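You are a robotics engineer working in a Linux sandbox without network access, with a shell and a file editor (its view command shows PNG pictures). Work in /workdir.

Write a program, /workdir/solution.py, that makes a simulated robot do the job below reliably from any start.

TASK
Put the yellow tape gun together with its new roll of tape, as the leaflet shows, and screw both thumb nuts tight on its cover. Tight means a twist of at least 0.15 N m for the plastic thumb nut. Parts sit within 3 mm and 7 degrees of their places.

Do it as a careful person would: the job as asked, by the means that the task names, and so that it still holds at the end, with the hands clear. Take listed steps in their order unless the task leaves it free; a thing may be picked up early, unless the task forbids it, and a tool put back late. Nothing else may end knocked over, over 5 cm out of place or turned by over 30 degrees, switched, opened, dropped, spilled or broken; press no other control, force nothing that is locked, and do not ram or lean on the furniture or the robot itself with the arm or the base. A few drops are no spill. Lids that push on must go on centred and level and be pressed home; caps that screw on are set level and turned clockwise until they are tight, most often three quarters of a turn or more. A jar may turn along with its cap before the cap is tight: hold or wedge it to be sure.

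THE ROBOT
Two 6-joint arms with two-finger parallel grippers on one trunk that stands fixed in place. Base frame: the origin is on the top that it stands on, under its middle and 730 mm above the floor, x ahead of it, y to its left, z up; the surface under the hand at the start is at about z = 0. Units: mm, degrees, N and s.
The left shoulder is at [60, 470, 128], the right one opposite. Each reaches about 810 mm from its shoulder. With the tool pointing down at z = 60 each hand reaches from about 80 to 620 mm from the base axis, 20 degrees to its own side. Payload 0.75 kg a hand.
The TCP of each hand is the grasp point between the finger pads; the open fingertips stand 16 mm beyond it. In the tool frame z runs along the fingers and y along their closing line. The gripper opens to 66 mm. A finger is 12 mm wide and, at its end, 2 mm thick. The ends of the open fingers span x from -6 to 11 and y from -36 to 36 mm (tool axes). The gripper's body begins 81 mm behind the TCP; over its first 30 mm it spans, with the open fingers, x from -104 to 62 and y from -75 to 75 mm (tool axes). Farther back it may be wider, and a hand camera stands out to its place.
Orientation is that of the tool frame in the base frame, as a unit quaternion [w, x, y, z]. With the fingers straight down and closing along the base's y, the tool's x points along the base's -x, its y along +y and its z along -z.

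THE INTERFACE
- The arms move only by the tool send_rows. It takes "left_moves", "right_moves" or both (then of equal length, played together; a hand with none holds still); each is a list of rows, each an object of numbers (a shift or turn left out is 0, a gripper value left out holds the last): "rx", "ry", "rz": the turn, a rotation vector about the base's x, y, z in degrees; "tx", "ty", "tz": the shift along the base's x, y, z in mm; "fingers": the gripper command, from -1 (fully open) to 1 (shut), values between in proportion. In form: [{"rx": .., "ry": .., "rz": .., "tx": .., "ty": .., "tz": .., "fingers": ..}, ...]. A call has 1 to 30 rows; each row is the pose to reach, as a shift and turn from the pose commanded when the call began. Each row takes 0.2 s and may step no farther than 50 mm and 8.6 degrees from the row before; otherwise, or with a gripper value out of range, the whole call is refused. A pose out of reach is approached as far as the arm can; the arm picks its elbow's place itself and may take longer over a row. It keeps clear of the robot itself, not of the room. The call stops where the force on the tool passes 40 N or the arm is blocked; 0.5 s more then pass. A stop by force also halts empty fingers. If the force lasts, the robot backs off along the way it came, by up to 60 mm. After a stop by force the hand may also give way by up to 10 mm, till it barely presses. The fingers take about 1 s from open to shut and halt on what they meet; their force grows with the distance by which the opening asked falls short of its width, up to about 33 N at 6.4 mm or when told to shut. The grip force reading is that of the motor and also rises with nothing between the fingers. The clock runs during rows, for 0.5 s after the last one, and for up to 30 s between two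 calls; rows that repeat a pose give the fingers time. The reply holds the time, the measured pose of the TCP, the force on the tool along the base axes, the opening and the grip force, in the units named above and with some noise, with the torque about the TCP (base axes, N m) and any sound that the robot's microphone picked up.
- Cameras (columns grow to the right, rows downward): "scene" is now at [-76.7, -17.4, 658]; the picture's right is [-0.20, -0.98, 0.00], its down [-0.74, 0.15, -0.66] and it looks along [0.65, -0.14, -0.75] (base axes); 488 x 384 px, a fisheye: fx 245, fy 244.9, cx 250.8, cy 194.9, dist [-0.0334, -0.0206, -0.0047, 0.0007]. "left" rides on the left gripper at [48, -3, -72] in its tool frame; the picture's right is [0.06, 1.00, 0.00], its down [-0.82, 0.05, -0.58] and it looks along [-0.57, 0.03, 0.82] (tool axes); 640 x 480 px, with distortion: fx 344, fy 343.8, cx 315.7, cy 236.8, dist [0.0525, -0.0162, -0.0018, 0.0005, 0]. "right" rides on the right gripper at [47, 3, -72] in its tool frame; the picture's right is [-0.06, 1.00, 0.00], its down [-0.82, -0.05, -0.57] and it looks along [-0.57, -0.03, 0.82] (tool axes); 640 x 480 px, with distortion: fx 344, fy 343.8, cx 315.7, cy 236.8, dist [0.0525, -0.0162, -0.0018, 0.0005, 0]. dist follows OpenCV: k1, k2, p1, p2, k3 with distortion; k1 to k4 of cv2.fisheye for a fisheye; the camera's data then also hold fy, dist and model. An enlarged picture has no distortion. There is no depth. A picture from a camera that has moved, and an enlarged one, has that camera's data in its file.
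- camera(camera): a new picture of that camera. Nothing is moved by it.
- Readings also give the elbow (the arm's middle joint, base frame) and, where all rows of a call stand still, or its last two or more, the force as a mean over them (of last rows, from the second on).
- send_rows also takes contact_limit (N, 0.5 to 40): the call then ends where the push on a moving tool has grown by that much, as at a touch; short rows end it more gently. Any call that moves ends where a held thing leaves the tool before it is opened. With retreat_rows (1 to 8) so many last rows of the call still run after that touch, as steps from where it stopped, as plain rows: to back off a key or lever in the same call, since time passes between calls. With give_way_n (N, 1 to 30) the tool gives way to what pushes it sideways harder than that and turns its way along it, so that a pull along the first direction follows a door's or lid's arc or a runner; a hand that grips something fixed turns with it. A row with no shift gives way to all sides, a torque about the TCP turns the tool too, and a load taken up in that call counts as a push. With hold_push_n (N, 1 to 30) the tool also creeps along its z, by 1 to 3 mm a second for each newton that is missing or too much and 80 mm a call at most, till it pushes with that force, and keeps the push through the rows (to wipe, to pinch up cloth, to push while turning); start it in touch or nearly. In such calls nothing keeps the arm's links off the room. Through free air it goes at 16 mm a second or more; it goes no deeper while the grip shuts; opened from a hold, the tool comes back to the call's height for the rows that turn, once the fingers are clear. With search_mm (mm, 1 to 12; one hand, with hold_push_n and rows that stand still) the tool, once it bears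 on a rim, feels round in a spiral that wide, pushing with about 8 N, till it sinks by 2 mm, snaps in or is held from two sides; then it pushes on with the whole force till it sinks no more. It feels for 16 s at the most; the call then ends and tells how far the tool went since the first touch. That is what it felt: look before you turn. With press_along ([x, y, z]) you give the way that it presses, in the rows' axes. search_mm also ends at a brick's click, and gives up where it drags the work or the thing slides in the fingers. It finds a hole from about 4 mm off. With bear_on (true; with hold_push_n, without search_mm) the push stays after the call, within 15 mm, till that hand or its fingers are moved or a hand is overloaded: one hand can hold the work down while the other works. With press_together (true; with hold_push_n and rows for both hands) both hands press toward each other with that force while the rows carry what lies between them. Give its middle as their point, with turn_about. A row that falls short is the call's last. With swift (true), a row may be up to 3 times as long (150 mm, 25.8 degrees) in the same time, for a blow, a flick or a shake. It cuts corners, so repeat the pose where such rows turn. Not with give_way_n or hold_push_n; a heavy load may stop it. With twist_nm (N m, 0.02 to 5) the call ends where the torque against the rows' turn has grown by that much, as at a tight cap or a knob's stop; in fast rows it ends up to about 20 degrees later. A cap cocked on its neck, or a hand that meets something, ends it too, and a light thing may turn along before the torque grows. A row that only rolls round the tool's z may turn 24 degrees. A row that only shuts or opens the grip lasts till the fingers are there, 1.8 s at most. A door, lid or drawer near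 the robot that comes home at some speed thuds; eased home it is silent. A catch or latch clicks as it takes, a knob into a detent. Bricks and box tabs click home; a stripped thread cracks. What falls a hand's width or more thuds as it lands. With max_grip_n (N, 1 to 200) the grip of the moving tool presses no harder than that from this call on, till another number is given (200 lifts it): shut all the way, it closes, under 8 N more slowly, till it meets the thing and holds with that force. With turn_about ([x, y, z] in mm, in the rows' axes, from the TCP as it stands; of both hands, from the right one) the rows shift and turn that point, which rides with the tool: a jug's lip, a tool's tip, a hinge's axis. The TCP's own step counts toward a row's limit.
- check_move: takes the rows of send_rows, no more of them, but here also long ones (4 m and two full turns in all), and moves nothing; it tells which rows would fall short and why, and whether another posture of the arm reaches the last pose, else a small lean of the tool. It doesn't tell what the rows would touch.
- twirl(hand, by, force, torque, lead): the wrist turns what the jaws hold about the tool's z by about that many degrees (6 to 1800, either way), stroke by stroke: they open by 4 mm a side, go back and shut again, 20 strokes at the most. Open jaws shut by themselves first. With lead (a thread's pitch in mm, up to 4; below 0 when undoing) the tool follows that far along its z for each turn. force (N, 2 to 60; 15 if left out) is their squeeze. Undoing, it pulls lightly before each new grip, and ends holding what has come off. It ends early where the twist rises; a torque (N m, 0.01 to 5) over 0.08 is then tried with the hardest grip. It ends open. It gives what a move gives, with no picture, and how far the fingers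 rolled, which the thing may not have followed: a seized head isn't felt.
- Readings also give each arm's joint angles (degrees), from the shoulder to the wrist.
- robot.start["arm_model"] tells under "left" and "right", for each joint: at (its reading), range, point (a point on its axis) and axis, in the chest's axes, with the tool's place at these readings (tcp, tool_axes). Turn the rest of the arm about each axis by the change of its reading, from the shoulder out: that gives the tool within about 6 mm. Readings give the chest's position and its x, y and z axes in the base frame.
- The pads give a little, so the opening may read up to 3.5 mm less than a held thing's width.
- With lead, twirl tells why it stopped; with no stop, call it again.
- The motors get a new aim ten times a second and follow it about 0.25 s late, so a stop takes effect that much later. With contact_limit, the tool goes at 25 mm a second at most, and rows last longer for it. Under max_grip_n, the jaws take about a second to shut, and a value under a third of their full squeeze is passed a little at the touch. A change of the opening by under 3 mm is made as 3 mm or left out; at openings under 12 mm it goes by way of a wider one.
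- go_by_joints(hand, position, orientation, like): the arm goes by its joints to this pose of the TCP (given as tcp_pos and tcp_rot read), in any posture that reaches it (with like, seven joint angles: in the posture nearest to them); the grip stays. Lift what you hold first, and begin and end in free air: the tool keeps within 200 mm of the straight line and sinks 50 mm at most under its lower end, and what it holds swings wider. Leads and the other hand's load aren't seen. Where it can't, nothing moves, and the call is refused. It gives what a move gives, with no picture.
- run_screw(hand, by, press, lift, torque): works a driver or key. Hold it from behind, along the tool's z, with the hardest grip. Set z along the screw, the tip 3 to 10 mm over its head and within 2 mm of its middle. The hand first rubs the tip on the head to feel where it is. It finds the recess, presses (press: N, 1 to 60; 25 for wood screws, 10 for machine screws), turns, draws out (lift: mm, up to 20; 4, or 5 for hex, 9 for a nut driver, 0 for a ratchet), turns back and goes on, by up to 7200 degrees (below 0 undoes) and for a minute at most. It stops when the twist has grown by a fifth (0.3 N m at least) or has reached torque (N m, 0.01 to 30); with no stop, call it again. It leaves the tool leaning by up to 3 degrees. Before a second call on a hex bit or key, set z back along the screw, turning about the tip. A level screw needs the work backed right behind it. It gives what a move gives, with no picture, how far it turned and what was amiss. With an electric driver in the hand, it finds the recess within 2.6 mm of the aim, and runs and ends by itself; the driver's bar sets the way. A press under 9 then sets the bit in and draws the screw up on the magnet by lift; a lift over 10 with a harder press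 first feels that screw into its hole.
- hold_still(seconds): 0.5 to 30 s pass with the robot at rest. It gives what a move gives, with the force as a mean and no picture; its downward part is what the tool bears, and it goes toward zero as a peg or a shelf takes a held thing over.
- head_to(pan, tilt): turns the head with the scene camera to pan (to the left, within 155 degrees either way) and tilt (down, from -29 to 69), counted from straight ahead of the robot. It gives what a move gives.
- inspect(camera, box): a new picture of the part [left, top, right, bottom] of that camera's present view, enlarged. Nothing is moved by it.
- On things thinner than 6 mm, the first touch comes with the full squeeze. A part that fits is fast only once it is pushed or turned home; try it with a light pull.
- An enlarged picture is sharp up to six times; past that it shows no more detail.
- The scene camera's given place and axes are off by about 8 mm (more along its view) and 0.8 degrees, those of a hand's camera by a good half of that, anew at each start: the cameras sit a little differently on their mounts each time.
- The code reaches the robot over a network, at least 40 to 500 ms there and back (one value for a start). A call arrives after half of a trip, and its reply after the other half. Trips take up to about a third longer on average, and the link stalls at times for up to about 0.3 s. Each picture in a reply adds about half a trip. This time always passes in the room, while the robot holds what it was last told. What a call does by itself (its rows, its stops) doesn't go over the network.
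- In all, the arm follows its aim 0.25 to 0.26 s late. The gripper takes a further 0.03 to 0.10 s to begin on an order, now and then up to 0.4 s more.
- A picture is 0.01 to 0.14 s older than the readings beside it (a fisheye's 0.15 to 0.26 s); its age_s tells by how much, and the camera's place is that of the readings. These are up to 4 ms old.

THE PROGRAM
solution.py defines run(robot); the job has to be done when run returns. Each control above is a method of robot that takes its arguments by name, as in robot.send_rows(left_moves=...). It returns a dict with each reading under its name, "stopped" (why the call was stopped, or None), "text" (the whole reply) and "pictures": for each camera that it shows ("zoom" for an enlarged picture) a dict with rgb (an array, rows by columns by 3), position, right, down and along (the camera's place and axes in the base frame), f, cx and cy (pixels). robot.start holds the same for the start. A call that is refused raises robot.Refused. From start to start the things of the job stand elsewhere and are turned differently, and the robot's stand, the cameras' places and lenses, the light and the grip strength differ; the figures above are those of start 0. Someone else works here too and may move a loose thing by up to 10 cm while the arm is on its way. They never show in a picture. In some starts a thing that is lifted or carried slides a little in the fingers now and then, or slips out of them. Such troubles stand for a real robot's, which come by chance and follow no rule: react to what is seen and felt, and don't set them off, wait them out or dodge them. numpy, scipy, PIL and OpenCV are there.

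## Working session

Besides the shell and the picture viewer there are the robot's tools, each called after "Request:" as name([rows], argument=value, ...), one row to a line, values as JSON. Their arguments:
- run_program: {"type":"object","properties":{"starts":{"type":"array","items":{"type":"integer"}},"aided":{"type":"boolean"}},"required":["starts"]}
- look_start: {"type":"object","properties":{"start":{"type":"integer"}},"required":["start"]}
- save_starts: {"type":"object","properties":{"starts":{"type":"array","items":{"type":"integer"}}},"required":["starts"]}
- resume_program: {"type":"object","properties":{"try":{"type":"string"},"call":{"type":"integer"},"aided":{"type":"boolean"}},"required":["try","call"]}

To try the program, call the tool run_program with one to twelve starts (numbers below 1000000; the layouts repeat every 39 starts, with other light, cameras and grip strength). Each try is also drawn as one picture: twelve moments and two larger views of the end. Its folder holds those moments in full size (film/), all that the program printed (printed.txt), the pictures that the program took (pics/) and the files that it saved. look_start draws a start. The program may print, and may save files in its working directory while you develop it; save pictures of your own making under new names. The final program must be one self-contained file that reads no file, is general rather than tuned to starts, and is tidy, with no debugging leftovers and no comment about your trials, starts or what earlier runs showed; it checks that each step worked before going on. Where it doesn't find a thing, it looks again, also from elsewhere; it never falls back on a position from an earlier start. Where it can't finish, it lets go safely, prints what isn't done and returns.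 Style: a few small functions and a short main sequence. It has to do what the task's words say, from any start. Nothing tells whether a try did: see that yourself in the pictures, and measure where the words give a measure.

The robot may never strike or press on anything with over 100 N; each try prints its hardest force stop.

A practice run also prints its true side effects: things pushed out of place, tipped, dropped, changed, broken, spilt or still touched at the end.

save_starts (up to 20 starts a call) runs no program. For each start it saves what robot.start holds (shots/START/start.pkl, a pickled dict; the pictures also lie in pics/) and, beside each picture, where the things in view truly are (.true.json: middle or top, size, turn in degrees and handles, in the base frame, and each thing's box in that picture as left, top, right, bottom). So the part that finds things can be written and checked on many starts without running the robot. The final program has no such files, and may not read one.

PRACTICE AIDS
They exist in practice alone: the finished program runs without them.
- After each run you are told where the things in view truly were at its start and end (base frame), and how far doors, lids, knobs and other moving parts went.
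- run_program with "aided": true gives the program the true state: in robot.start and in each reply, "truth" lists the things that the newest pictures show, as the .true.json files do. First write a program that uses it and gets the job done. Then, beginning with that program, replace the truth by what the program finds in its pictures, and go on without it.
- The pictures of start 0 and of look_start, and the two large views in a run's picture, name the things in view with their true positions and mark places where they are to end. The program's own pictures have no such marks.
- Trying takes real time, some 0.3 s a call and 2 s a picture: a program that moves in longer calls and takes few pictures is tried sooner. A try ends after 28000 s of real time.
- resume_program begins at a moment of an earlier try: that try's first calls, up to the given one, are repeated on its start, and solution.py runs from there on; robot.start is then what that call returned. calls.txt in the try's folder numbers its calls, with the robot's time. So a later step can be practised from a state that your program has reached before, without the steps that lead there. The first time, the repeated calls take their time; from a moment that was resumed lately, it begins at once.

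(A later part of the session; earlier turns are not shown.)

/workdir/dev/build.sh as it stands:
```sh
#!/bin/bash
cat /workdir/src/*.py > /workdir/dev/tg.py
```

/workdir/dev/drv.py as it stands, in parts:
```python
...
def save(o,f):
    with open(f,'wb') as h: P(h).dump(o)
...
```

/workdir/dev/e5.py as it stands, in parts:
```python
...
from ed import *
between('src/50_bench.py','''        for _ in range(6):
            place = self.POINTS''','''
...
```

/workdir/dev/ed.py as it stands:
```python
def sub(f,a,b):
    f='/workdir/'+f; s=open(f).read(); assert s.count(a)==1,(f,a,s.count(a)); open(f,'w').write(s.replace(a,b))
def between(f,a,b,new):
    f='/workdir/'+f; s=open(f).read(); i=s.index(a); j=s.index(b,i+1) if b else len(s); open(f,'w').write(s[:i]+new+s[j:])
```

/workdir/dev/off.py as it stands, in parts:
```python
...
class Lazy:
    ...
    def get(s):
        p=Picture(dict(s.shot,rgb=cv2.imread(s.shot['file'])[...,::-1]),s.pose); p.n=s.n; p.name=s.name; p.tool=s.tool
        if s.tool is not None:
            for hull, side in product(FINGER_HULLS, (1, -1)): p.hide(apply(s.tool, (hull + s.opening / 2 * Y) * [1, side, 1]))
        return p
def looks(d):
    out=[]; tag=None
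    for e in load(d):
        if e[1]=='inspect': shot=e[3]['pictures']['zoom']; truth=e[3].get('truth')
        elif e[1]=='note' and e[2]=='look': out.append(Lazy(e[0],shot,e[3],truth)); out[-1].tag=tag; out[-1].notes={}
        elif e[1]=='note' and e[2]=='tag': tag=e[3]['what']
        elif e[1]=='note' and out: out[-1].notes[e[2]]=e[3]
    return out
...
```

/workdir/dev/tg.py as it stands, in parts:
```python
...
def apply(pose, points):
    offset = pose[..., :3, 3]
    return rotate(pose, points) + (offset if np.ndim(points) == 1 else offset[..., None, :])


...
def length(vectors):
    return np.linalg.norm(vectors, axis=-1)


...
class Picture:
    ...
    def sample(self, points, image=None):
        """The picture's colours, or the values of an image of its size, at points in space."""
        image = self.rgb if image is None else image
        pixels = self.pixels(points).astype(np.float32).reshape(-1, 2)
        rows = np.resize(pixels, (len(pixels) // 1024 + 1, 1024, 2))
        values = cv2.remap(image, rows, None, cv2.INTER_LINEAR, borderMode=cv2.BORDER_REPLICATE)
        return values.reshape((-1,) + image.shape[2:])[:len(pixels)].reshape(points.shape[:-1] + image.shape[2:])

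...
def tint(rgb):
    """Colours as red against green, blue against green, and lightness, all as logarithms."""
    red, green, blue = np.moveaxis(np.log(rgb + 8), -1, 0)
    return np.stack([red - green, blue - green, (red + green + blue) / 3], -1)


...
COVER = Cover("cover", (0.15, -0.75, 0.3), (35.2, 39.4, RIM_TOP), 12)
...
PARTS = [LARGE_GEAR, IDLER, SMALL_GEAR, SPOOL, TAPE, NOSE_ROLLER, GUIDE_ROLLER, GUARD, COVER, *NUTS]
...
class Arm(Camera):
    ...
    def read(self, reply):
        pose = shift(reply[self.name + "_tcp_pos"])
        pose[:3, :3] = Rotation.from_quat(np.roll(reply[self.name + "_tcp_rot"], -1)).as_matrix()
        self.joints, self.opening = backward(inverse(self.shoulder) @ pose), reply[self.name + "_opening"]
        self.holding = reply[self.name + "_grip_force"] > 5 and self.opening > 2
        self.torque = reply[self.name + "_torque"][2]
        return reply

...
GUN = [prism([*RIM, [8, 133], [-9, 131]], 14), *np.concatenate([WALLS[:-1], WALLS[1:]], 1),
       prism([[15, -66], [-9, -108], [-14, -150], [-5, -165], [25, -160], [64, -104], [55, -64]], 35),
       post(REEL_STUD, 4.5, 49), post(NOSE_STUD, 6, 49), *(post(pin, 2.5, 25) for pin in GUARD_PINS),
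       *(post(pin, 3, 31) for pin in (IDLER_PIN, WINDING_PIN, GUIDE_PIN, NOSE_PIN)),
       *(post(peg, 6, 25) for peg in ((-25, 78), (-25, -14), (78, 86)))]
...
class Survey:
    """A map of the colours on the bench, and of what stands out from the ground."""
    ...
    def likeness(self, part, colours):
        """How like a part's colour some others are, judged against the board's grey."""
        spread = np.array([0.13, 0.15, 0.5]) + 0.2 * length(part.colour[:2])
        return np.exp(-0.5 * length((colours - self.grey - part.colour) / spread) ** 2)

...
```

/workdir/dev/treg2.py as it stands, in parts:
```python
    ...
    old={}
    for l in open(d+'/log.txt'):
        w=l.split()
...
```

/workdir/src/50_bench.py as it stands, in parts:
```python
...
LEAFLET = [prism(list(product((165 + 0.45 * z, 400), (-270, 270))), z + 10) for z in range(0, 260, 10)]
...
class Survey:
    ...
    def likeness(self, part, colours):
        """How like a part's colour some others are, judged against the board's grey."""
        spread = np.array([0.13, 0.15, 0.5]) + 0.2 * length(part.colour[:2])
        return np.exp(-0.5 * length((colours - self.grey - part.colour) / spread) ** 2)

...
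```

```bash
cd /workdir/dev && cat > tcol.py <<'EOF'
from off import *
import collections
R=collections.defaultdict(list)
class Cam:
    def __init__(s,l): s.l=list(l)
    def look(s,*a): return s.l.pop(0).get()
for d in sorted(glob.glob('/workdir/runs/02[2-8]*')+glob.glob('/workdir/runs/03[57]*')+glob.glob('/workdir/runs/04[03]*')):
    try:
        old={}
        for l in open(d+'/log.txt'):
            w=l.split()
            if len(w)>1 and w[1]=='locate': old[int(w[0])]=float(w[w.index('share')+1])
        L=looks(d); i=next(i for i,l in enumerate(L) if 'match' in l.notes)
        S=Survey(Cam(L[i-3:i]),GUN)
    except Exception as e: continue
    for l in L[i:]:
        if 'match' not in l.notes: break
        if old.get(l.n,0)<.58: continue
        part=PARTS[l.notes['match']['part']]; pose=l.notes['match']['pose']; p=l.get()
        inside=tint(p.sample(apply(pose,.75*part.points+.25*part.middle)))
        R[part.name].append((S.likeness(part,inside).mean(),old[l.n],*(np.median(inside,0)-S.grey)))
for k,v in R.items():
    v=np.array(v); print(k,len(v),'likeness low',np.sort(v[:,0])[:5],'share low',np.sort(v[:,1])[:4],'col',np.median(v[:,2:],0),v[:,2:].min(0),v[:,2:].max(0))
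v=np.array(R['cover']); print(v[v[:,0].argsort()][:8])
EOF
timeout 570 python3 tcol.py
```

```text
guide roller 39 likeness low [0.37 0.4  0.42 0.42 0.42] share low [0.72 0.73 0.76 0.78] col [ 0.54 -0.57 -0.41] [ 0.3  -0.92 -0.74] [ 0.64 -0.32  0.31]
reel guard 40 likeness low [0.42 0.44 0.45 0.45 0.46] share low [0.8  0.81 0.84 0.88] col [ 0.87 -0.04  0.02] [ 0.55 -0.07 -0.39] [1.2  0.01 0.32]
cover 40 likeness low [0.01 0.03 0.03 0.1  0.16] share low [0.64 0.67 0.68 0.69] col [ 0.18 -0.97  0.19] [ 0.06 -2.2  -0.67] [ 0.22 -0.41  0.65]
take-up spool 39 likeness low [0.3  0.31 0.31 0.39 0.41] share low [0.58 0.59 0.73 0.74] col [-0.49 -0.5  -0.98] [-0.57 -0.6  -1.29] [-0.24 -0.23 -0.57]
idler gear 38 likeness low [0.33 0.46 0.53 0.54 0.56] share low [0.73 0.79 0.8  0.81] col [-0.46  0.33 -0.18] [-0.54  0.23 -0.44] [-0.23  0.39  0.07]
thumb nut 81 likeness low [0.49 0.49 0.51 0.54 0.54] share low [0.69 0.78 0.78 0.79] col [0.36 0.48 0.08] [ 0.25  0.3  -0.51] [0.51 0.66 0.27]
tape roll 39 likeness low [0.19 0.45 0.51 0.53 0.54] share low [0.87 0.88 0.9  0.9 ] col [ 0.26 -0.51  0.07] [ 0.09 -0.61 -0.41] [ 0.3  -0.16  0.52]
large gear 38 likeness low [0.73 0.77 0.78 0.79 0.8 ] share low [0.79 0.81 0.81 0.82] col [ 0.03 -0.09  0.62] [-0.01 -0.12  0.25] [ 0.04 -0.02  0.81]
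small gear 39 likeness low [0.35 0.7  0.72 0.72 0.74] share low [0.79 0.81 0.81 0.82] col [ 0.04 -0.11  0.37] [-0.   -0.12 -0.35] [0.06 0.   0.58]
nose roller 39 likeness low [0.56 0.6  0.6  0.61 0.61] share low [0.94 0.94 0.95 0.95] col [ 0.04 -0.05 -0.66] [ 0.03 -0.07 -0.93] [ 0.05 -0.04 -0.36]
[[ 0.01  0.82  0.22 -2.2  -0.24]
 [ 0.03  0.83  0.21 -1.61 -0.06]
 [ 0.03  0.74  0.21 -1.6  -0.02]
 [ 0.1   0.86  0.21 -1.4   0.06]
 [ 0.16  0.87  0.19 -1.4   0.04]
 [ 0.21  0.94  0.2  -1.3   0.13]
 [ 0.24  0.9   0.08 -0.49  0.38]
 [ 0.25  0.89  0.08 -0.48  0.38]]
```

```bash
cd /workdir && python3 - <<'EOF'
import sys; sys.path.insert(0,'/workdir/dev')
from ed import *
sub('src/50_bench.py','''        return np.exp(-0.5 * length((colours - self.grey - part.colour) / spread) ** 2)''','''        colours = (colours - self.grey).clip([-1, -1, -9])  # deep colours vary too much with glare
        return np.exp(-0.5 * length((colours - part.colour) / spread) ** 2)''')
EOF
bash dev/build.sh; cd dev; python3 - <<'EOF'
s=open('tcol.py').read()
s=s.replace("        R[part.name].append(","""        alike,size=S.odd*S.likeness(part,S.colours),20 if part is COVER else part.radius
        sc=cv2.GaussianBlur(alike,(0,0),.3*size)-1.5*cv2.GaussianBlur(alike,(0,0),.75*size); near=length(S.POINTS-apply(pose,part.middle))<25
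        Q[part.name].append(sc[near].max()/sc[~near&(abs(S.POINTS[...,1])<420)&(S.POINTS[...,0]>-200)].max())
        R[part.name].append(""").replace("class Cam","Q=collections.defaultdict(list)\nclass Cam").replace(",GUN)",",[*GUN,*LEAFLET])")
s=s[:s.index("for k,v in R.items()")]+"for k,v in R.items(): v=np.array(v); print(k,len(v),'likeness low',np.sort(v[:,0])[:4],'lead',np.sort(Q[k])[:5])\n"
open('tcol2.py','w').write(s)
EOF
timeout 570 python3 tcol2.py
```

```text
guide roller 39 likeness low [0.37 0.4  0.42 0.43] lead [1.25 1.35 1.37 1.39 1.39]
reel guard 40 likeness low [0.42 0.44 0.45 0.45] lead [2.81 2.83 2.89 2.93 3.18]
cover 40 likeness low [0.3  0.31 0.31 0.41] lead [1.06 1.07 1.07 1.11 1.39]
take-up spool 39 likeness low [0.3  0.31 0.31 0.39] lead [5.08 5.85 6.46 6.5  9.62]
idler gear 38 likeness low [0.32 0.46 0.53 0.54] lead [3.55 3.66 3.71 3.97 5.32]
thumb nut 81 likeness low [0.48 0.49 0.52 0.54] lead [0.74 0.78 0.79 0.84 0.85]
tape roll 39 likeness low [0.19 0.46 0.51 0.53] lead [0.64 1.02 1.15 1.16 1.21]
large gear 38 likeness low [0.75 0.76 0.78 0.79] lead [0.67 0.84 0.85 0.86 0.86]
small gear 39 likeness low [0.34 0.69 0.7  0.72] lead [0.18 0.21 0.31 0.35 0.37]
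nose roller 39 likeness low [0.57 0.59 0.61 0.62] lead [0.9  0.97 1.2  1.21 1.29]
```

```bash
cd /workdir && cp dev/tg.py solution.py; cp solution.py dev/good_v4.py; awk 'length>120' solution.py | wc -l; python3 -B -c "import solution"; df -h /workdir | tail -1
```

```text
0
/dev/vda        252G   12G   70G  15% /
```

Request:
run_program(starts=[3027,3003,3005,3008,3016,3018])

```text
start 3027: the program ran to its end; ended at 1247 s after 875 calls; force stops 0; side effects: none; picture: runs/044_start3027/film.png
truly, at the start (base frame, mm): large reel gear middle [222.0, -467.0, 22.0], turned 45.0 degrees; idler gear middle [199.0, -365.0, 22.0], turned 59.0 degrees; small winding gear middle [449.0, -527.0, 19.0], turned 45.0 degrees; adhesive tape roll middle [343.0, -533.0, 14.0], turned -32.0 degrees; take-up spool middle [507.0, -430.0, 14.0], turned -173.0 degrees; nose roller middle [179.0, 21.0, 10.0], turned 71.0 degrees; reel guard middle [155.0, -204.0, 9.0], turned -77.0 degrees; tape gun cover middle [440.0, 204.0, 19.0], turned -95.0 degrees; plastic thumb nut middle [277.0, 235.0, 16.0], turned -31.0 degrees; plastic thumb nut middle [226.0, 183.0, 16.0], turned -169.0 degrees; wooden stamp middle [290.0, 620.0, 11.0], turned -82.0 degrees; box leaflet middle [518.0, 780.0, 133.0], turned -90.0 degrees; tape gun body middle [386.0, -142.0, 30.0], turned -90.0 degrees; grey project board middle [345.0, -130.0, 13.0], turned -90.0 degrees
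truly, at the end (base frame, mm): idler gear middle [362.0, -106.0, 26.0], turned -18.0 degrees; small winding gear middle [386.0, -83.0, 26.0], turned 108.0 degrees; adhesive tape roll middle [380.0, -146.0, 27.0], turned 33.0 degrees; take-up spool middle [387.0, -83.0, 28.0], turned 134.0 degrees; guide roller middle [345.0, -67.0, 25.0], turned -115.0 degrees; nose roller middle [347.0, -9.0, 25.0], turned 92.0 degrees; reel guard middle [427.0, -128.0, 23.0], turned -90.0 degrees; tape gun cover middle [386.0, -100.0, 45.0], turned -91.0 degrees; plastic thumb nut middle [375.0, -41.0, 45.0], turned 174.0 degrees; wooden stamp middle [290.0, 620.0, 11.0], turned -82.0 degrees; white tray middle [230.0, -730.0, 14.0], turned -90.0 degrees; tape gun body middle [386.0, -142.0, 30.0], turned -90.0 degrees; box leaflet middle [518.0, 780.0, 133.0], turned -90.0 degrees; grey project board middle [345.0, -130.0, 13.0], turned -90.0 degrees
The twist on a thumb nut rose from 0.02 to 0.29 N m.
The twist on a thumb nut rose from 0.04 to 0.31 N m.
The tape gun is put together and both thumb nuts are tight.

start 3003: the program ran to its end; ended at 1365 s after 938 calls; force stops 0; side effects: none; picture: runs/044_start3003/film.png
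truly, at the start (base frame, mm): large reel gear middle [232.0, -475.0, 20.0], turned -119.0 degrees; idler gear middle [160.0, -243.0, 11.0], turned -3.0 degrees; small winding gear middle [340.0, -467.0, 22.0], turned 64.0 degrees; adhesive tape roll middle [314.0, -373.0, 17.0], turned -20.0 degrees; take-up spool middle [465.0, -400.0, 18.0], turned 125.0 degrees; nose roller middle [285.0, -75.0, 21.0], turned 110.0 degrees; reel guard middle [166.0, -55.0, 9.0], turned -102.0 degrees; tape gun cover middle [440.0, 252.0, 19.0], turned 147.0 degrees; plastic thumb nut middle [281.0, 89.0, 16.0], turned 127.0 degrees; plastic thumb nut middle [232.0, 96.0, 16.0], turned -38.0 degrees; grey project board middle [345.0, -80.0, 13.0], turned -90.0 degrees; tape gun body middle [386.0, -92.0, 30.0], turned -90.0 degrees; tape gun leaflet middle [610.0, -80.0, 133.0], turned -90.0 degrees
truly, at the end (base frame, mm): adhesive tape roll middle [381.0, -95.0, 27.0], turned -23.0 degrees; nose roller middle [348.0, 42.0, 25.0], turned -128.0 degrees; reel guard middle [428.0, -77.0, 23.0], turned 89.0 degrees; tape gun cover middle [387.0, -49.0, 45.0], turned -90.0 degrees; plastic thumb nut middle [380.0, -95.0, 45.0], turned -162.0 degrees; plastic thumb nut middle [375.0, 10.0, 45.0], turned -174.0 degrees; wooden stamp middle [290.0, 670.0, 11.0], turned -82.0 degrees; white tray middle [230.0, -680.0, 14.0], turned -90.0 degrees; paint pot middle [60.0, -690.0, 24.0], turned -90.0 degrees; tape gun body middle [386.0, -92.0, 30.0], turned -91.0 degrees; box leaflet middle [518.0, 830.0, 133.0], turned -90.0 degrees
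Trying again: the cover does not sit in its place.
Trying again: the cover does not sit in its place.
The twist on a thumb nut rose from 0.02 to 0.32 N m.
The twist on a thumb nut rose from 0.03 to 0.30 N m.
The tape gun is put together and both thumb nuts are tight.

start 3005: the program ran to its end; ended at 1014 s after 731 calls; force stops 0; side effects: none; picture: runs/044_start3005/film.png
truly, at the start (base frame, mm): large reel gear middle [227.0, -399.0, 22.0], turned 122.0 degrees; idler gear middle [290.0, -222.0, 22.0], turned -180.0 degrees; small winding gear middle [313.0, -488.0, 16.0], turned -156.0 degrees; adhesive tape roll middle [441.0, -341.0, 17.0], turned -124.0 degrees; take-up spool middle [441.0, -463.0, 18.0], turned -119.0 degrees; nose roller middle [200.0, -177.0, 21.0], turned 171.0 degrees; reel guard middle [223.0, -261.0, 20.0], turned 134.0 degrees; tape gun cover middle [345.0, 268.0, 19.0], turned 75.0 degrees; plastic thumb nut middle [210.0, 273.0, 16.0], turned 0.0 degrees; plastic thumb nut middle [80.0, 68.0, 5.0], turned -147.0 degrees; wooden stamp middle [290.0, 670.0, 11.0], turned -82.0 degrees; white tray middle [230.0, -680.0, 14.0], turned -90.0 degrees; box leaflet middle [518.0, 830.0, 133.0], turned -90.0 degrees; paint pot middle [60.0, -690.0, 24.0], turned -90.0 degrees; tape gun body middle [386.0, -92.0, 30.0], turned -90.0 degrees
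truly, at the end (base frame, mm): idler gear middle [362.0, -54.0, 26.0], turned -167.0 degrees; adhesive tape roll middle [380.0, -93.0, 27.0], turned 82.0 degrees; nose roller middle [345.0, 43.0, 25.0], turned 98.0 degrees; reel guard middle [427.0, -75.0, 23.0], turned -90.0 degrees; tape gun cover middle [386.0, -49.0, 45.0], turned -90.0 degrees; plastic thumb nut middle [373.0, 11.0, 45.0], turned -161.0 degrees; wooden stamp middle [290.0, 670.0, 11.0], turned -82.0 degrees; white tray middle [230.0, -680.0, 14.0], turned -90.0 degrees; paint pot middle [60.0, -690.0, 24.0], turned -90.0 degrees; box leaflet middle [518.0, 830.0, 133.0], turned -90.0 degrees; tape gun body middle [386.0, -90.0, 30.0], turned -90.0 degrees
The twist on a thumb nut rose from 0.04 to 0.30 N m.
The twist on a thumb nut rose from 0.02 to 0.30 N m.
The tape gun is put together and both thumb nuts are tight.

start 3008: the program ran to its end; ended at 1287 s after 852 calls; force stops 0; side effects: none; picture: runs/044_start3008/film.png
truly, at the start (base frame, mm): large reel gear middle [258.0, -134.0, 22.0], turned -43.0 degrees; idler gear middle [151.0, -248.0, 11.0], turned -164.0 degrees; small winding gear middle [328.0, -418.0, 22.0], turned -146.0 degrees; adhesive tape roll middle [516.0, -318.0, 13.0], turned 117.0 degrees; take-up spool middle [457.0, -412.0, 18.0], turned -144.0 degrees; nose roller middle [246.0, -26.0, 21.0], turned 113.0 degrees; reel guard middle [174.0, -108.0, 7.0], turned 113.0 degrees; tape gun cover middle [391.0, 241.0, 19.0], turned -90.0 degrees; plastic thumb nut middle [77.0, 116.0, 5.0], turned 141.0 degrees; plastic thumb nut middle [193.0, -22.0, 16.0], turned 124.0 degrees; grey project board middle [345.0, -30.0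, 13.0], turned -90.0 degrees; tape gun body middle [386.0, -42.0, 30.0], turned -90.0 degrees; tape gun leaflet middle [613.0, 28.0, 133.0], turned -90.0 degrees; white tray middle [230.0, -630.0, 14.0], turned -90.0 degrees
truly, at the end (base frame, mm): large reel gear middle [379.0, -43.0, 26.0], turned -54.0 degrees; idler gear middle [362.0, -4.0, 26.0], turned -136.0 degrees; adhesive tape roll middle [380.0, -43.0, 27.0], turned 42.0 degrees; nose roller middle [346.0, 93.0, 25.0], turned 159.0 degrees; reel guard middle [427.0, -26.0, 23.0], turned -89.0 degrees; tape gun cover middle [385.0, 2.0, 45.0], turned -90.0 degrees; plastic thumb nut middle [374.0, 61.0, 45.0], turned 67.0 degrees; white tray middle [230.0, -630.0, 14.0], turned -90.0 degrees; wooden stamp middle [290.0, 720.0, 11.0], turned -82.0 degrees; paint pot middle [60.0, -640.0, 24.0], turned -90.0 degrees
The twist on a thumb nut rose from 0.04 to 0.29 N m.
The twist on a thumb nut rose from 0.03 to 0.36 N m.
The tape gun is put together and both thumb nuts are tight.

start 3016: the program ran to its end; ended at 1164 s after 776 calls; force stops 0; side effects: none; picture: runs/044_start3016/film.png
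truly, at the start (base frame, mm): large reel gear middle [285.0, -479.0, 19.0], turned 101.0 degrees; idler gear middle [255.0, -333.0, 22.0], turned 136.0 degrees; small winding gear middle [490.0, -391.0, 22.0], turned 117.0 degrees; adhesive tape roll middle [414.0, -427.0, 17.0], turned 2.0 degrees; take-up spool middle [352.0, -378.0, 18.0], turned 27.0 degrees; guide roller middle [265.0, -159.0, 21.0], turned -104.0 degrees; nose roller middle [192.0, 68.0, 21.0], turned -134.0 degrees; reel guard middle [276.0, -55.0, 20.0], turned 96.0 degrees; tape gun cover middle [439.0, 253.0, 19.0], turned -31.0 degrees; plastic thumb nut middle [198.0, -177.0, 16.0], turned -45.0 degrees; plastic thumb nut middle [198.0, -112.0, 16.0], turned -142.0 degrees; grey project board middle [345.0, -80.0, 13.0], turned -90.0 degrees; tape gun body middle [386.0, -92.0, 30.0], turned -90.0 degrees; tape gun leaflet middle [612.0, -100.0, 133.0], turned -89.0 degrees; white tray middle [230.0, -680.0, 14.0], turned -90.0 degrees
truly, at the end (base frame, mm): idler gear middle [362.0, -55.0, 26.0], turned -138.0 degrees; adhesive tape roll middle [380.0, -93.0, 27.0], turned -14.0 degrees; guide roller middle [344.0, -16.0, 25.0], turned 154.0 degrees; nose roller middle [346.0, 42.0, 25.0], turned 116.0 degrees; reel guard middle [427.0, -76.0, 23.0], turned 90.0 degrees; tape gun cover middle [386.0, -49.0, 45.0], turned -91.0 degrees; plastic thumb nut middle [374.0, 10.0, 45.0], turned -74.0 degrees; wooden stamp middle [290.0, 670.0, 11.0], turned -82.0 degrees; white tray middle [230.0, -680.0, 14.0], turned -90.0 degrees; paint pot middle [60.0, -690.0, 24.0], turned -90.0 degrees; tape gun body middle [386.0, -91.0, 30.0], turned -90.0 degrees; box leaflet middle [518.0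, 830.0, 133.0], turned -90.0 degrees
The twist on a thumb nut rose from 0.02 to 0.32 N m.
The twist on a thumb nut rose from 0.02 to 0.29 N m.
The tape gun is put together and both thumb nuts are tight.

start 3018: the program ran to its end; ended at 1109 s after 763 calls; force stops 0; side effects: none; picture: runs/044_start3018/film.png
truly, at the start (base frame, mm): large reel gear middle [240.0, -358.0, 22.0], turned -15.0 degrees; idler gear middle [208.0, -273.0, 22.0], turned -19.0 degrees; small winding gear middle [325.0, -476.0, 20.0], turned -35.0 degrees; adhesive tape roll middle [464.0, -465.0, 17.0], turned -147.0 degrees; take-up spool middle [486.0, -354.0, 18.0], turned -118.0 degrees; nose roller middle [168.0, 52.0, 10.0], turned -35.0 degrees; reel guard middle [254.0, 51.0, 20.0], turned -96.0 degrees; tape gun cover middle [384.0, 203.0, 19.0], turned -166.0 degrees; plastic thumb nut middle [262.0, -84.0, 16.0], turned 38.0 degrees; plastic thumb nut middle [255.0, -6.0, 16.0], turned -91.0 degrees; tape gun body middle [386.0, -92.0, 30.0], turned -90.0 degrees; wooden stamp middle [290.0, 670.0, 11.0], turned -82.0 degrees; grey project board middle [345.0, -80.0, 13.0], turned -90.0 degrees; tape gun leaflet middle [610.0, -80.0, 133.0], turned -90.0 degrees; box leaflet middle [519.0, 830.0, 133.0], turned -90.0 degrees; white tray middle [230.0, -680.0, 14.0], turned -90.0 degrees
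truly, at the end (base frame, mm): idler gear middle [361.0, -54.0, 26.0], turned -108.0 degrees; adhesive tape roll middle [380.0, -93.0, 27.0], turned -165.0 degrees; nose roller middle [345.0, 43.0, 25.0], turned -11.0 degrees; reel guard middle [427.0, -75.0, 23.0], turned -90.0 degrees; tape gun cover middle [385.0, -49.0, 45.0], turned -90.0 degrees; plastic thumb nut middle [373.0, 11.0, 45.0], turned -116.0 degrees; wooden stamp middle [290.0, 670.0, 11.0], turned -82.0 degrees; white tray middle [230.0, -680.0, 14.0], turned -90.0 degrees; tape gun body middle [386.0, -90.0, 30.0], turned -90.0 degrees; paint pot middle [60.0, -690.0, 24.0], turned -90.0 degrees; box leaflet middle [519.0, 830.0, 133.0], turned -90.0 degrees
Trying again: the guide roller is not where it should be.
The twist on a thumb nut rose from 0.03 to 0.35 N m.
The twist on a thumb nut rose from 0.03 to 0.34 N m.
The tape gun is put together and both thumb nuts are tight.
```

```bash
cd /workdir && cmp solution.py dev/good_v4.py && wc -l solution.py && ls | tail -20
```

```text
1427 solution.py
dev
pics
runs
shots
solution.py
src
start0
```

Request:
run_program(starts=[3009,3010,3011,3013,3015,3020])

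```text
start 3009: the program ran to its end; ended at 1220 s after 820 calls; force stops 0; side effects: none; picture: runs/045_start3009/film.png
truly, at the start (base frame, mm): large reel gear middle [169.0, -317.0, 17.0], turned -121.0 degrees; idler gear middle [291.0, -437.0, 22.0], turned 115.0 degrees; small winding gear middle [436.0, -504.0, 22.0], turned -40.0 degrees; adhesive tape roll middle [441.0, -426.0, 17.0], turned -143.0 degrees; take-up spool middle [342.0, -367.0, 18.0], turned -52.0 degrees; nose roller middle [156.0, 84.0, 10.0], turned -96.0 degrees; reel guard middle [259.0, -339.0, 20.0], turned -28.0 degrees; tape gun cover middle [391.0, 140.0, 19.0], turned -90.0 degrees; plastic thumb nut middle [247.0, 222.0, 16.0], turned 146.0 degrees; wooden stamp middle [290.0, 620.0, 11.0], turned -82.0 degrees; tape gun body middle [386.0, -142.0, 30.0], turned -90.0 degrees; grey project board middle [345.0, -130.0, 13.0], turned -90.0 degrees; box leaflet middle [519.0, 780.0, 133.0], turned -90.0 degrees; tape gun leaflet middle [614.0, -187.0, 133.0], turned -91.0 degrees; white tray middle [230.0, -730.0, 14.0], turned -90.0 degrees
truly, at the end (base frame, mm): idler gear middle [363.0, -106.0, 26.0], turned -80.0 degrees; small winding gear middle [387.0, -83.0, 26.0], turned -18.0 degrees; adhesive tape roll middle [381.0, -145.0, 27.0], turned 84.0 degrees; take-up spool middle [387.0, -83.0, 28.0], turned -44.0 degrees; guide roller middle [345.0, -67.0, 25.0], turned 157.0 degrees; nose roller middle [348.0, -9.0, 25.0], turned 171.0 degrees; reel guard middle [428.0, -128.0, 23.0], turned 89.0 degrees; tape gun cover middle [387.0, -100.0, 45.0], turned -91.0 degrees; plastic thumb nut middle [376.0, -41.0, 45.0], turned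 -145.0 degrees; wooden stamp middle [290.0, 620.0, 11.0], turned -82.0 degrees; white tray middle [230.0, -730.0, 14.0], turned -90.0 degrees; tape gun body middle [386.0, -142.0, 30.0], turned -91.0 degrees; box leaflet middle [519.0, 780.0, 133.0], turned -90.0 degrees; grey project board middle [345.0, -130.0, 13.0], turned -90.0 degrees; tape gun leaflet middle [614.0, -187.0, 133.0], turned -91.0 degrees
Trying again: the small gear is not where it should be.
The twist on a thumb nut rose from 0.01 to 0.37 N m.
The twist on a thumb nut rose from 0.02 to 0.30 N m.
The tape gun is put together and both thumb nuts are tight.

start 3010: the program ran to its end; ended at 1105 s after 806 calls; force stops 0; side effects: none; picture: runs/045_start3010/film.png
truly, at the start (base frame, mm): large reel gear middle [245.0, -351.0, 22.0], turned 109.0 degrees; idler gear middle [199.0, -242.0, 22.0], turned -107.0 degrees; small winding gear middle [489.0, -351.0, 22.0], turned -104.0 degrees; adhesive tape roll middle [422.0, -458.0, 17.0], turned -58.0 degrees; take-up spool middle [351.0, -324.0, 18.0], turned 137.0 degrees; guide roller middle [171.0, -369.0, 10.0], turned 79.0 degrees; nose roller middle [268.0, -216.0, 21.0], turned -2.0 degrees; reel guard middle [206.0, 34.0, 20.0], turned -18.0 degrees; tape gun cover middle [393.0, 274.0, 19.0], turned 59.0 degrees; plastic thumb nut middle [106.0, 205.0, 5.0], turned 4.0 degrees; plastic thumb nut middle [164.0, -54.0, 5.0], turned 115.0 degrees; grey project board middle [345.0, -80.0, 13.0], turned -90.0 degrees; tape gun body middle [386.0, -92.0, 30.0], turned -90.0 degrees; tape gun leaflet middle [615.0, -75.0, 133.0], turned -91.0 degrees; white tray middle [230.0, -680.0, 14.0], turned -90.0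 degrees
truly, at the end (base frame, mm): idler gear middle [363.0, -56.0, 26.0], turned -49.0 degrees; adhesive tape roll middle [381.0, -95.0, 27.0], turned 147.0 degrees; nose roller middle [349.0, 41.0, 25.0], turned 0.0 degrees; reel guard middle [428.0, -78.0, 23.0], turned -91.0 degrees; tape gun cover middle [387.0, -51.0, 45.0], turned -91.0 degrees; plastic thumb nut middle [376.0, 9.0, 45.0], turned -164.0 degrees; wooden stamp middle [290.0, 670.0, 11.0], turned -82.0 degrees; white tray middle [230.0, -680.0, 14.0], turned -90.0 degrees; paint pot middle [60.0, -690.0, 24.0], turned -90.0 degrees; tape gun body middle [386.0, -93.0, 30.0], turned -91.0 degrees; box leaflet middle [518.0, 830.0, 133.0], turned -90.0 degrees
Trying again: the idler gear is not where it should be.
The twist on a thumb nut rose from 0.03 to 0.34 N m.
The twist on a thumb nut rose from 0.03 to 0.33 N m.
The tape gun is put together and both thumb nuts are tight.

start 3011: the program ran to its end; ended at 1234 s after 753 calls; force stops 0; side effects: none; picture: runs/045_start3011/film.png
truly, at the start (base frame, mm): large reel gear middle [212.0, -107.0, 22.0], turned -177.0 degrees; idler gear middle [233.0, -225.0, 22.0], turned -74.0 degrees; small winding gear middle [409.0, -354.0, 22.0], turned 106.0 degrees; adhesive tape roll middle [508.0, -446.0, 15.0], turned -20.0 degrees; take-up spool middle [490.0, -340.0, 18.0], turned -14.0 degrees; guide roller middle [279.0, -48.0, 21.0], turned 159.0 degrees; nose roller middle [207.0, 197.0, 21.0], turned 68.0 degrees; reel guard middle [201.0, -32.0, 20.0], turned -34.0 degrees; tape gun cover middle [391.0, 191.0, 19.0], turned -90.0 degrees; plastic thumb nut middle [258.0, 170.0, 16.0], turned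 113.0 degrees; plastic thumb nut middle [273.0, 43.0, 16.0], turned 173.0 degrees; grey project board middle [345.0, -80.0, 13.0], turned -90.0 degrees; tape gun body middle [386.0, -92.0, 30.0], turned -90.0 degrees; tape gun leaflet middle [617.0, -95.0, 133.0], turned -90.0 degrees
truly, at the end (base frame, mm): idler gear middle [361.0, -54.0, 26.0], turned 42.0 degrees; adhesive tape roll middle [380.0, -93.0, 27.0], turned -156.0 degrees; reel guard middle [427.0, -75.0, 23.0], turned -90.0 degrees; tape gun cover middle [386.0, -47.0, 45.0], turned -90.0 degrees; plastic thumb nut middle [373.0, 11.0, 45.0], turned 5.0 degrees; plastic thumb nut middle [380.0, -93.0, 45.0], turned -145.0 degrees; wooden stamp middle [290.0, 670.0, 11.0], turned -82.0 degrees; white tray middle [230.0, -680.0, 14.0], turned -90.0 degrees; paint pot middle [60.0, -690.0, 24.0], turned -90.0 degrees; tape gun body middle [386.0, -90.0, 30.0], turned -90.0 degrees; box leaflet middle [518.0, 830.0, 133.0], turned -90.0 degrees
The twist on a thumb nut rose from 0.02 to 0.33 N m.
The twist on a thumb nut rose from 0.03 to 0.29 N m.
The tape gun is put together and both thumb nuts are tight.

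start 3013: the program ran to its end; ended at 1309 s after 966 calls; force stops 0; side effects: none; picture: runs/045_start3013/film.png
truly, at the start (base frame, mm): large reel gear middle [195.0, -259.0, 22.0], turned 175.0 degrees; idler gear middle [227.0, -355.0, 22.0], turned -46.0 degrees; small winding gear middle [358.0, -477.0, 22.0], turned 93.0 degrees; adhesive tape roll middle [438.0, -473.0, 17.0], turned 146.0 degrees; take-up spool middle [490.0, -552.0, 18.0], turned -150.0 degrees; guide roller middle [245.0, -166.0, 21.0], turned 117.0 degrees; nose roller middle [166.0, 23.0, 10.0], turned 90.0 degrees; reel guard middle [166.0, -89.0, 7.0], turned 109.0 degrees; tape gun cover middle [395.0, 117.0, 19.0], turned 118.0 degrees; plastic thumb nut middle [110.0, 71.0, 5.0], turned 5.0 degrees; plastic thumb nut middle [265.0, 165.0, 16.0], turned 169.0 degrees; wooden stamp middle [290.0, 570.0, 11.0], turned -82.0 degrees; box leaflet middle [518.0, 730.0, 133.0], turned -90.0 degrees; tape gun body middle [386.0, -192.0, 30.0], turned -90.0 degrees; grey project board middle [345.0, -180.0, 13.0], turned -90.0 degrees; tape gun leaflet middle [610.0, -180.0, 133.0], turned -90.0 degrees
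truly, at the end (base frame, mm): large reel gear middle [381.0, -195.0, 26.0], turned 156.0 degrees; idler gear middle [363.0, -156.0, 26.0], turned 138.0 degrees; small winding gear middle [387.0, -133.0, 26.0], turned 108.0 degrees; adhesive tape roll middle [380.0, -195.0, 27.0], turned 61.0 degrees; take-up spool middle [387.0, -133.0, 28.0], turned -148.0 degrees; guide roller middle [346.0, -117.0, 25.0], turned 14.0 degrees; reel guard middle [428.0, -178.0, 23.0], turned -91.0 degrees; tape gun cover middle [387.0, -150.0, 45.0], turned -91.0 degrees; plastic thumb nut middle [381.0, -195.0, 45.0], turned -78.0 degrees; plastic thumb nut middle [376.0, -91.0, 45.0], turned -164.0 degrees; wooden stamp middle [290.0, 570.0, 11.0], turned -82.0 degrees; tape gun body middle [387.0, -192.0, 30.0], turned -91.0 degrees; box leaflet middle [518.0, 730.0, 133.0], turned -90.0 degrees; grey project board middle [345.0, -180.0, 13.0], turned -90.0 degrees; white tray middle [230.0, -780.0, 14.0], turned -90.0 degrees; tape gun leaflet middle [610.0, -180.0, 133.0], turned -90.0 degrees
Trying again: the small gear is not where it should be.
The twist on a thumb nut rose from 0.01 to 0.29 N m.
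The twist on a thumb nut rose from 0.02 to 0.31 N m.
The tape gun is put together and both thumb nuts are tight.

start 3015: the program ran to its end; ended at 1080 s after 771 calls; force stops 0; side effects: none; picture: runs/045_start3015/film.png
truly, at the start (base frame, mm): large reel gear middle [210.0, -463.0, 22.0], turned 51.0 degrees; idler gear middle [202.0, -356.0, 22.0], turned 149.0 degrees; small winding gear middle [391.0, -482.0, 17.0], turned 39.0 degrees; adhesive tape roll middle [510.0, -418.0, 14.0], turned -152.0 degrees; take-up spool middle [293.0, -73.0, 18.0], turned 163.0 degrees; nose roller middle [172.0, -156.0, 10.0], turned 116.0 degrees; reel guard middle [246.0, -230.0, 20.0], turned -32.0 degrees; tape gun cover middle [367.0, 269.0, 19.0], turned 110.0 degrees; plastic thumb nut middle [268.0, 39.0, 16.0], turned -8.0 degrees; plastic thumb nut middle [227.0, 239.0, 16.0], turned 85.0 degrees; grey project board middle [345.0, -80.0, 13.0], turned -90.0 degrees; tape gun body middle [386.0, -92.0, 30.0], turned -90.0 degrees; tape gun leaflet middle [610.0, -80.0, 133.0], turned -90.0 degrees
truly, at the end (base frame, mm): idler gear middle [361.0, -54.0, 26.0], turned 74.0 degrees; adhesive tape roll middle [380.0, -93.0, 27.0], turned -177.0 degrees; take-up spool middle [385.0, -30.0, 28.0], turned 178.0 degrees; nose roller middle [345.0, 43.0, 25.0], turned 143.0 degrees; reel guard middle [426.0, -75.0, 23.0], turned 91.0 degrees; tape gun cover middle [386.0, -48.0, 45.0], turned -90.0 degrees; plastic thumb nut middle [380.0, -93.0, 45.0], turned 5.0 degrees; plastic thumb nut middle [373.0, 11.0, 45.0], turned -65.0 degrees; wooden stamp middle [290.0, 670.0, 11.0], turned -82.0 degrees; white tray middle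 [230.0, -680.0, 14.0], turned -90.0 degrees; paint pot middle [60.0, -690.0, 24.0], turned -90.0 degrees; box leaflet middle [519.0, 830.0, 133.0], turned -90.0 degrees; tape gun body middle [386.0, -90.0, 30.0], turned -90.0 degrees
The twist on a thumb nut rose from 0.03 to 0.30 N m.
The twist on a thumb nut rose from 0.04 to 0.32 N m.
The tape gun is put together and both thumb nuts are tight.

start 3020: the program ran to its end; ended at 1212 s after 770 calls; force stops 0; side effects: none; picture: runs/045_start3020/film.png
truly, at the start (base frame, mm): large reel gear middle [230.0, -445.0, 22.0], turned 123.0 degrees; idler gear middle [168.0, -131.0, 11.0], turned -41.0 degrees; small winding gear middle [318.0, -538.0, 16.0], turned -162.0 degrees; adhesive tape roll middle [396.0, -480.0, 17.0], turned -136.0 degrees; take-up spool middle [382.0, -362.0, 18.0], turned 38.0 degrees; nose roller middle [167.0, 58.0, 10.0], turned -79.0 degrees; reel guard middle [173.0, -260.0, 9.0], turned 100.0 degrees; tape gun cover middle [379.0, 175.0, 19.0], turned 72.0 degrees; plastic thumb nut middle [249.0, 240.0, 16.0], turned -158.0 degrees; plastic thumb nut middle [250.0, -19.0, 16.0], turned -88.0 degrees; wooden stamp middle [290.0, 620.0, 11.0], turned -82.0 degrees; box leaflet middle [518.0, 780.0, 133.0], turned -90.0 degrees; white tray middle [230.0, -730.0, 14.0], turned -90.0 degrees; tape gun body middle [386.0, -142.0, 30.0], turned -90.0 degrees
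truly, at the end (base frame, mm): small winding gear middle [386.0, -83.0, 26.0], turned 8.0 degrees; adhesive tape roll middle [381.0, -146.0, 27.0], turned -108.0 degrees; take-up spool middle [387.0, -83.0, 28.0], turned -32.0 degrees; guide roller middle [345.0, -67.0, 25.0], turned -24.0 degrees; nose roller middle [348.0, -9.0, 25.0], turned 155.0 degrees; reel guard middle [428.0, -128.0, 23.0], turned 89.0 degrees; tape gun cover middle [387.0, -100.0, 45.0], turned -91.0 degrees; plastic thumb nut middle [375.0, -42.0, 45.0], turned 52.0 degrees; wooden stamp middle [290.0, 620.0, 11.0], turned -82.0 degrees; white tray middle [230.0, -730.0, 14.0], turned -90.0 degrees; tape gun body middle [386.0, -143.0, 30.0], turned -91.0 degrees; box leaflet middle [518.0, 780.0, 133.0], turned -90.0 degrees; grey project board middle [345.0, -130.0, 13.0], turned -90.0 degrees
Trying again: the large gear is not where it should be.
The twist on a thumb nut rose from 0.03 to 0.32 N m.
The twist on a thumb nut rose from 0.02 to 0.30 N m.
The tape gun is put together and both thumb nuts are tight.
```

View /workdir/runs/045_start3010/film.png

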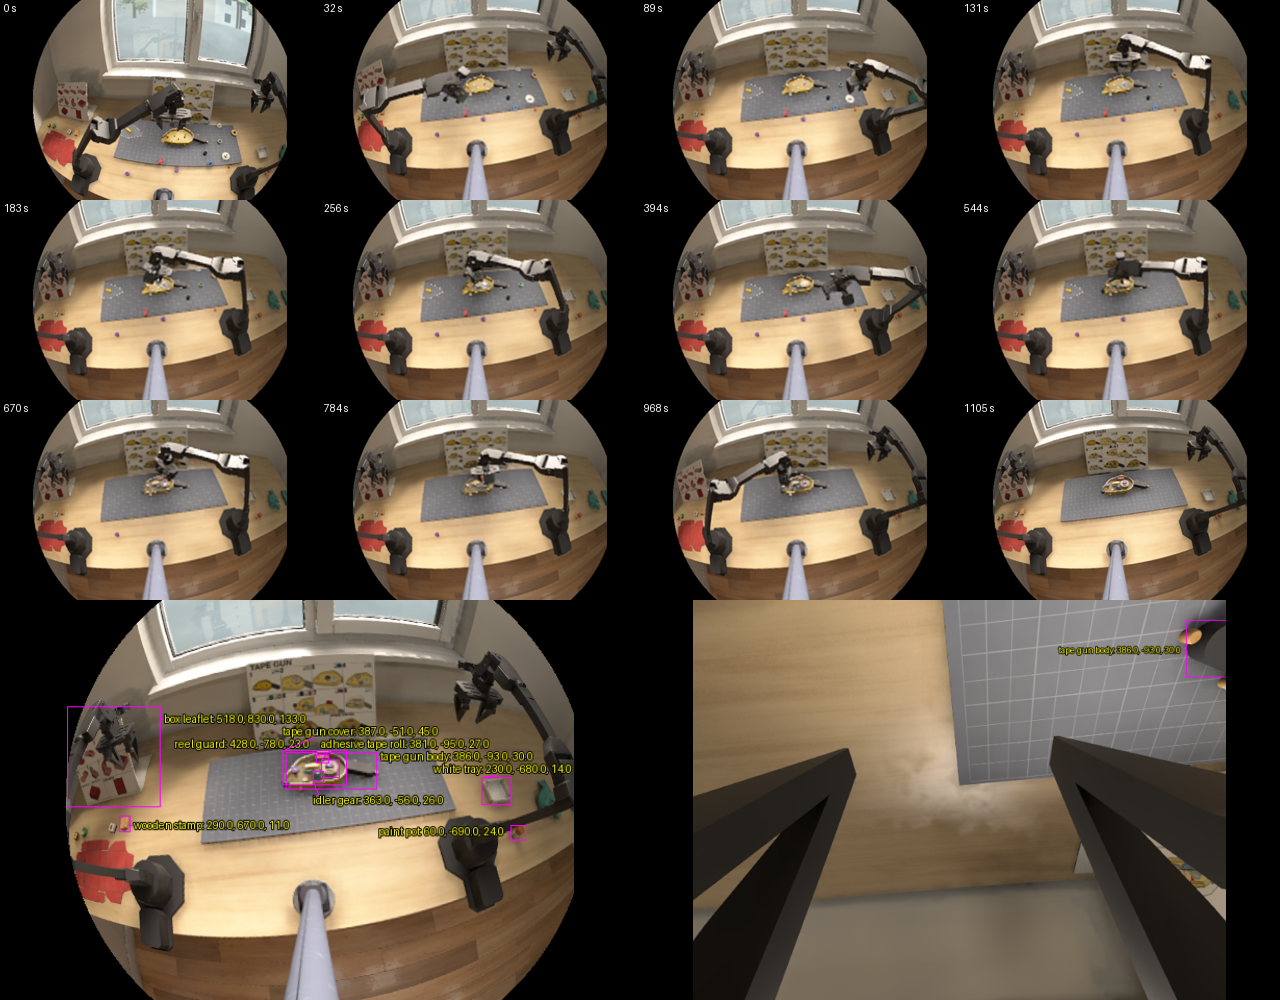

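```bash
cd /workdir && ls runs/045_start3010 runs/045_start3010/film && ls runs/045_start3010/pics | tail -8 && for d in runs/044_* runs/045_*; do echo == $d; cat $d/printed.txt; done
```

```text
runs/045_start3010:
calls.txt
film
film.png
pics
printed.txt
solution.py

runs/045_start3010/film:
00_0s.png
01_32s.png
02_89s.png
03_131s.png
04_183s.png
05_256s.png
06_394s.png
07_544s.png
08_670s.png
09_784s.png
10_968s.png
11_1105s.png
783_zoom.json
783_zoom.png
790_zoom.json
790_zoom.png
798_zoom.json
798_zoom.png
828_zoom.json
828_zoom.png
== runs/044_start3003
Trying again: the cover does not sit in its place.
Trying again: the cover does not sit in its place.
The twist on a thumb nut rose from 0.02 to 0.32 N m.
The twist on a thumb nut rose from 0.03 to 0.30 N m.
The tape gun is put together and both thumb nuts are tight.
== runs/044_start3005
The twist on a thumb nut rose from 0.04 to 0.30 N m.
The twist on a thumb nut rose from 0.02 to 0.30 N m.
The tape gun is put together and both thumb nuts are tight.
== runs/044_start3008
The twist on a thumb nut rose from 0.04 to 0.29 N m.
The twist on a thumb nut rose from 0.03 to 0.36 N m.
The tape gun is put together and both thumb nuts are tight.
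== runs/044_start3016
The twist on a thumb nut rose from 0.02 to 0.32 N m.
The twist on a thumb nut rose from 0.02 to 0.29 N m.
The tape gun is put together and both thumb nuts are tight.
== runs/044_start3018
Trying again: the guide roller is not where it should be.
The twist on a thumb nut rose from 0.03 to 0.35 N m.
The twist on a thumb nut rose from 0.03 to 0.34 N m.
The tape gun is put together and both thumb nuts are tight.
== runs/044_start3027
The twist on a thumb nut rose from 0.02 to 0.29 N m.
The twist on a thumb nut rose from 0.04 to 0.31 N m.
The tape gun is put together and both thumb nuts are tight.
== runs/045_start3009
Trying again: the small gear is not where it should be.
The twist on a thumb nut rose from 0.01 to 0.37 N m.
The twist on a thumb nut rose from 0.02 to 0.30 N m.
The tape gun is put together and both thumb nuts are tight.
== runs/045_start3010
Trying again: the idler gear is not where it should be.
The twist on a thumb nut rose from 0.03 to 0.34 N m.
The twist on a thumb nut rose from 0.03 to 0.33 N m.
The tape gun is put together and both thumb nuts are tight.
== runs/045_start3011
The twist on a thumb nut rose from 0.02 to 0.33 N m.
The twist on a thumb nut rose from 0.03 to 0.29 N m.
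The tape gun is put together and both thumb nuts are tight.
== runs/045_start3013
Trying again: the small gear is not where it should be.
The twist on a thumb nut rose from 0.01 to 0.29 N m.
The twist on a thumb nut rose from 0.02 to 0.31 N m.
The tape gun is put together and both thumb nuts are tight.
== runs/045_start3015
The twist on a thumb nut rose from 0.03 to 0.30 N m.
The twist on a thumb nut rose from 0.04 to 0.32 N m.
The tape gun is put together and both thumb nuts are tight.
== runs/045_start3020
Trying again: the large gear is not where it should be.
The twist on a thumb nut rose from 0.03 to 0.32 N m.
The twist on a thumb nut rose from 0.02 to 0.30 N m.
The tape gun is put together and both thumb nuts are tight.
```

```bash
cd /workdir && cmp solution.py dev/good_v4.py && cat dev/pl.py && grep -n "is not where it should be\|does not sit in its place" solution.py && python3 - <<'E'
import glob
from PIL import Image, ImageDraw
ds=sorted(glob.glob('runs/044_*')+glob.glob('runs/045_*'))
W,H=400,300
sheet=Image.new('RGB',(4*W,3*H))
for i,d in enumerate(ds):
    p=sorted(glob.glob(d+'/pics/*.png'),key=lambda s:int(s.split('/')[-1].split('_')[0]))[-1]
    im=Image.open(p).convert('RGB'); im.thumbnail((W,H))
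    ImageDraw.Draw(im).text((4,4),p[5:],fill=(255,0,0))
    sheet.paste(im,((i%4)*W,(i//4)*H))
sheet.save('dev/ends.png')
E
```

```text
"""pl.py run from to: list the calls compactly with picture numbers; or pl.py run show n n n"""
import sys,glob,cv2; sys.path.insert(0,'/workdir/dev'); from mont import mont
d=glob.glob('/workdir/runs/'+sys.argv[1])[0]
files=sorted(glob.glob(d+'/pics/*_zoom.png'),key=lambda f:int(f.split('/')[-1].split('_')[0]))
calls=[l.split() for l in open(d+'/calls.txt') if l[0].isdigit()]
P=dict(zip([int(c[0]) for c in calls if c[3]=='inspect'],files))
if sys.argv[2]=='show':
    ims=[]
    for n in map(int,sys.argv[3:]):
        im=cv2.imread(P[n])[...,::-1].copy(); cv2.putText(im,str(n),(4,26),0,1,(255,0,0),2); ims.append(im)
    mont(ims,'/workdir/dev/v.png',4,.5)
else: print(' '.join((c[0] if c[3]=='inspect' else c[3][0]) for c in calls[int(sys.argv[2]):int(sys.argv[3])]))
1151:        raise Missed(f"the {part.name} is not where it should be")
1349:            raise Trouble(f"the {part.name} does not sit in its place")
```

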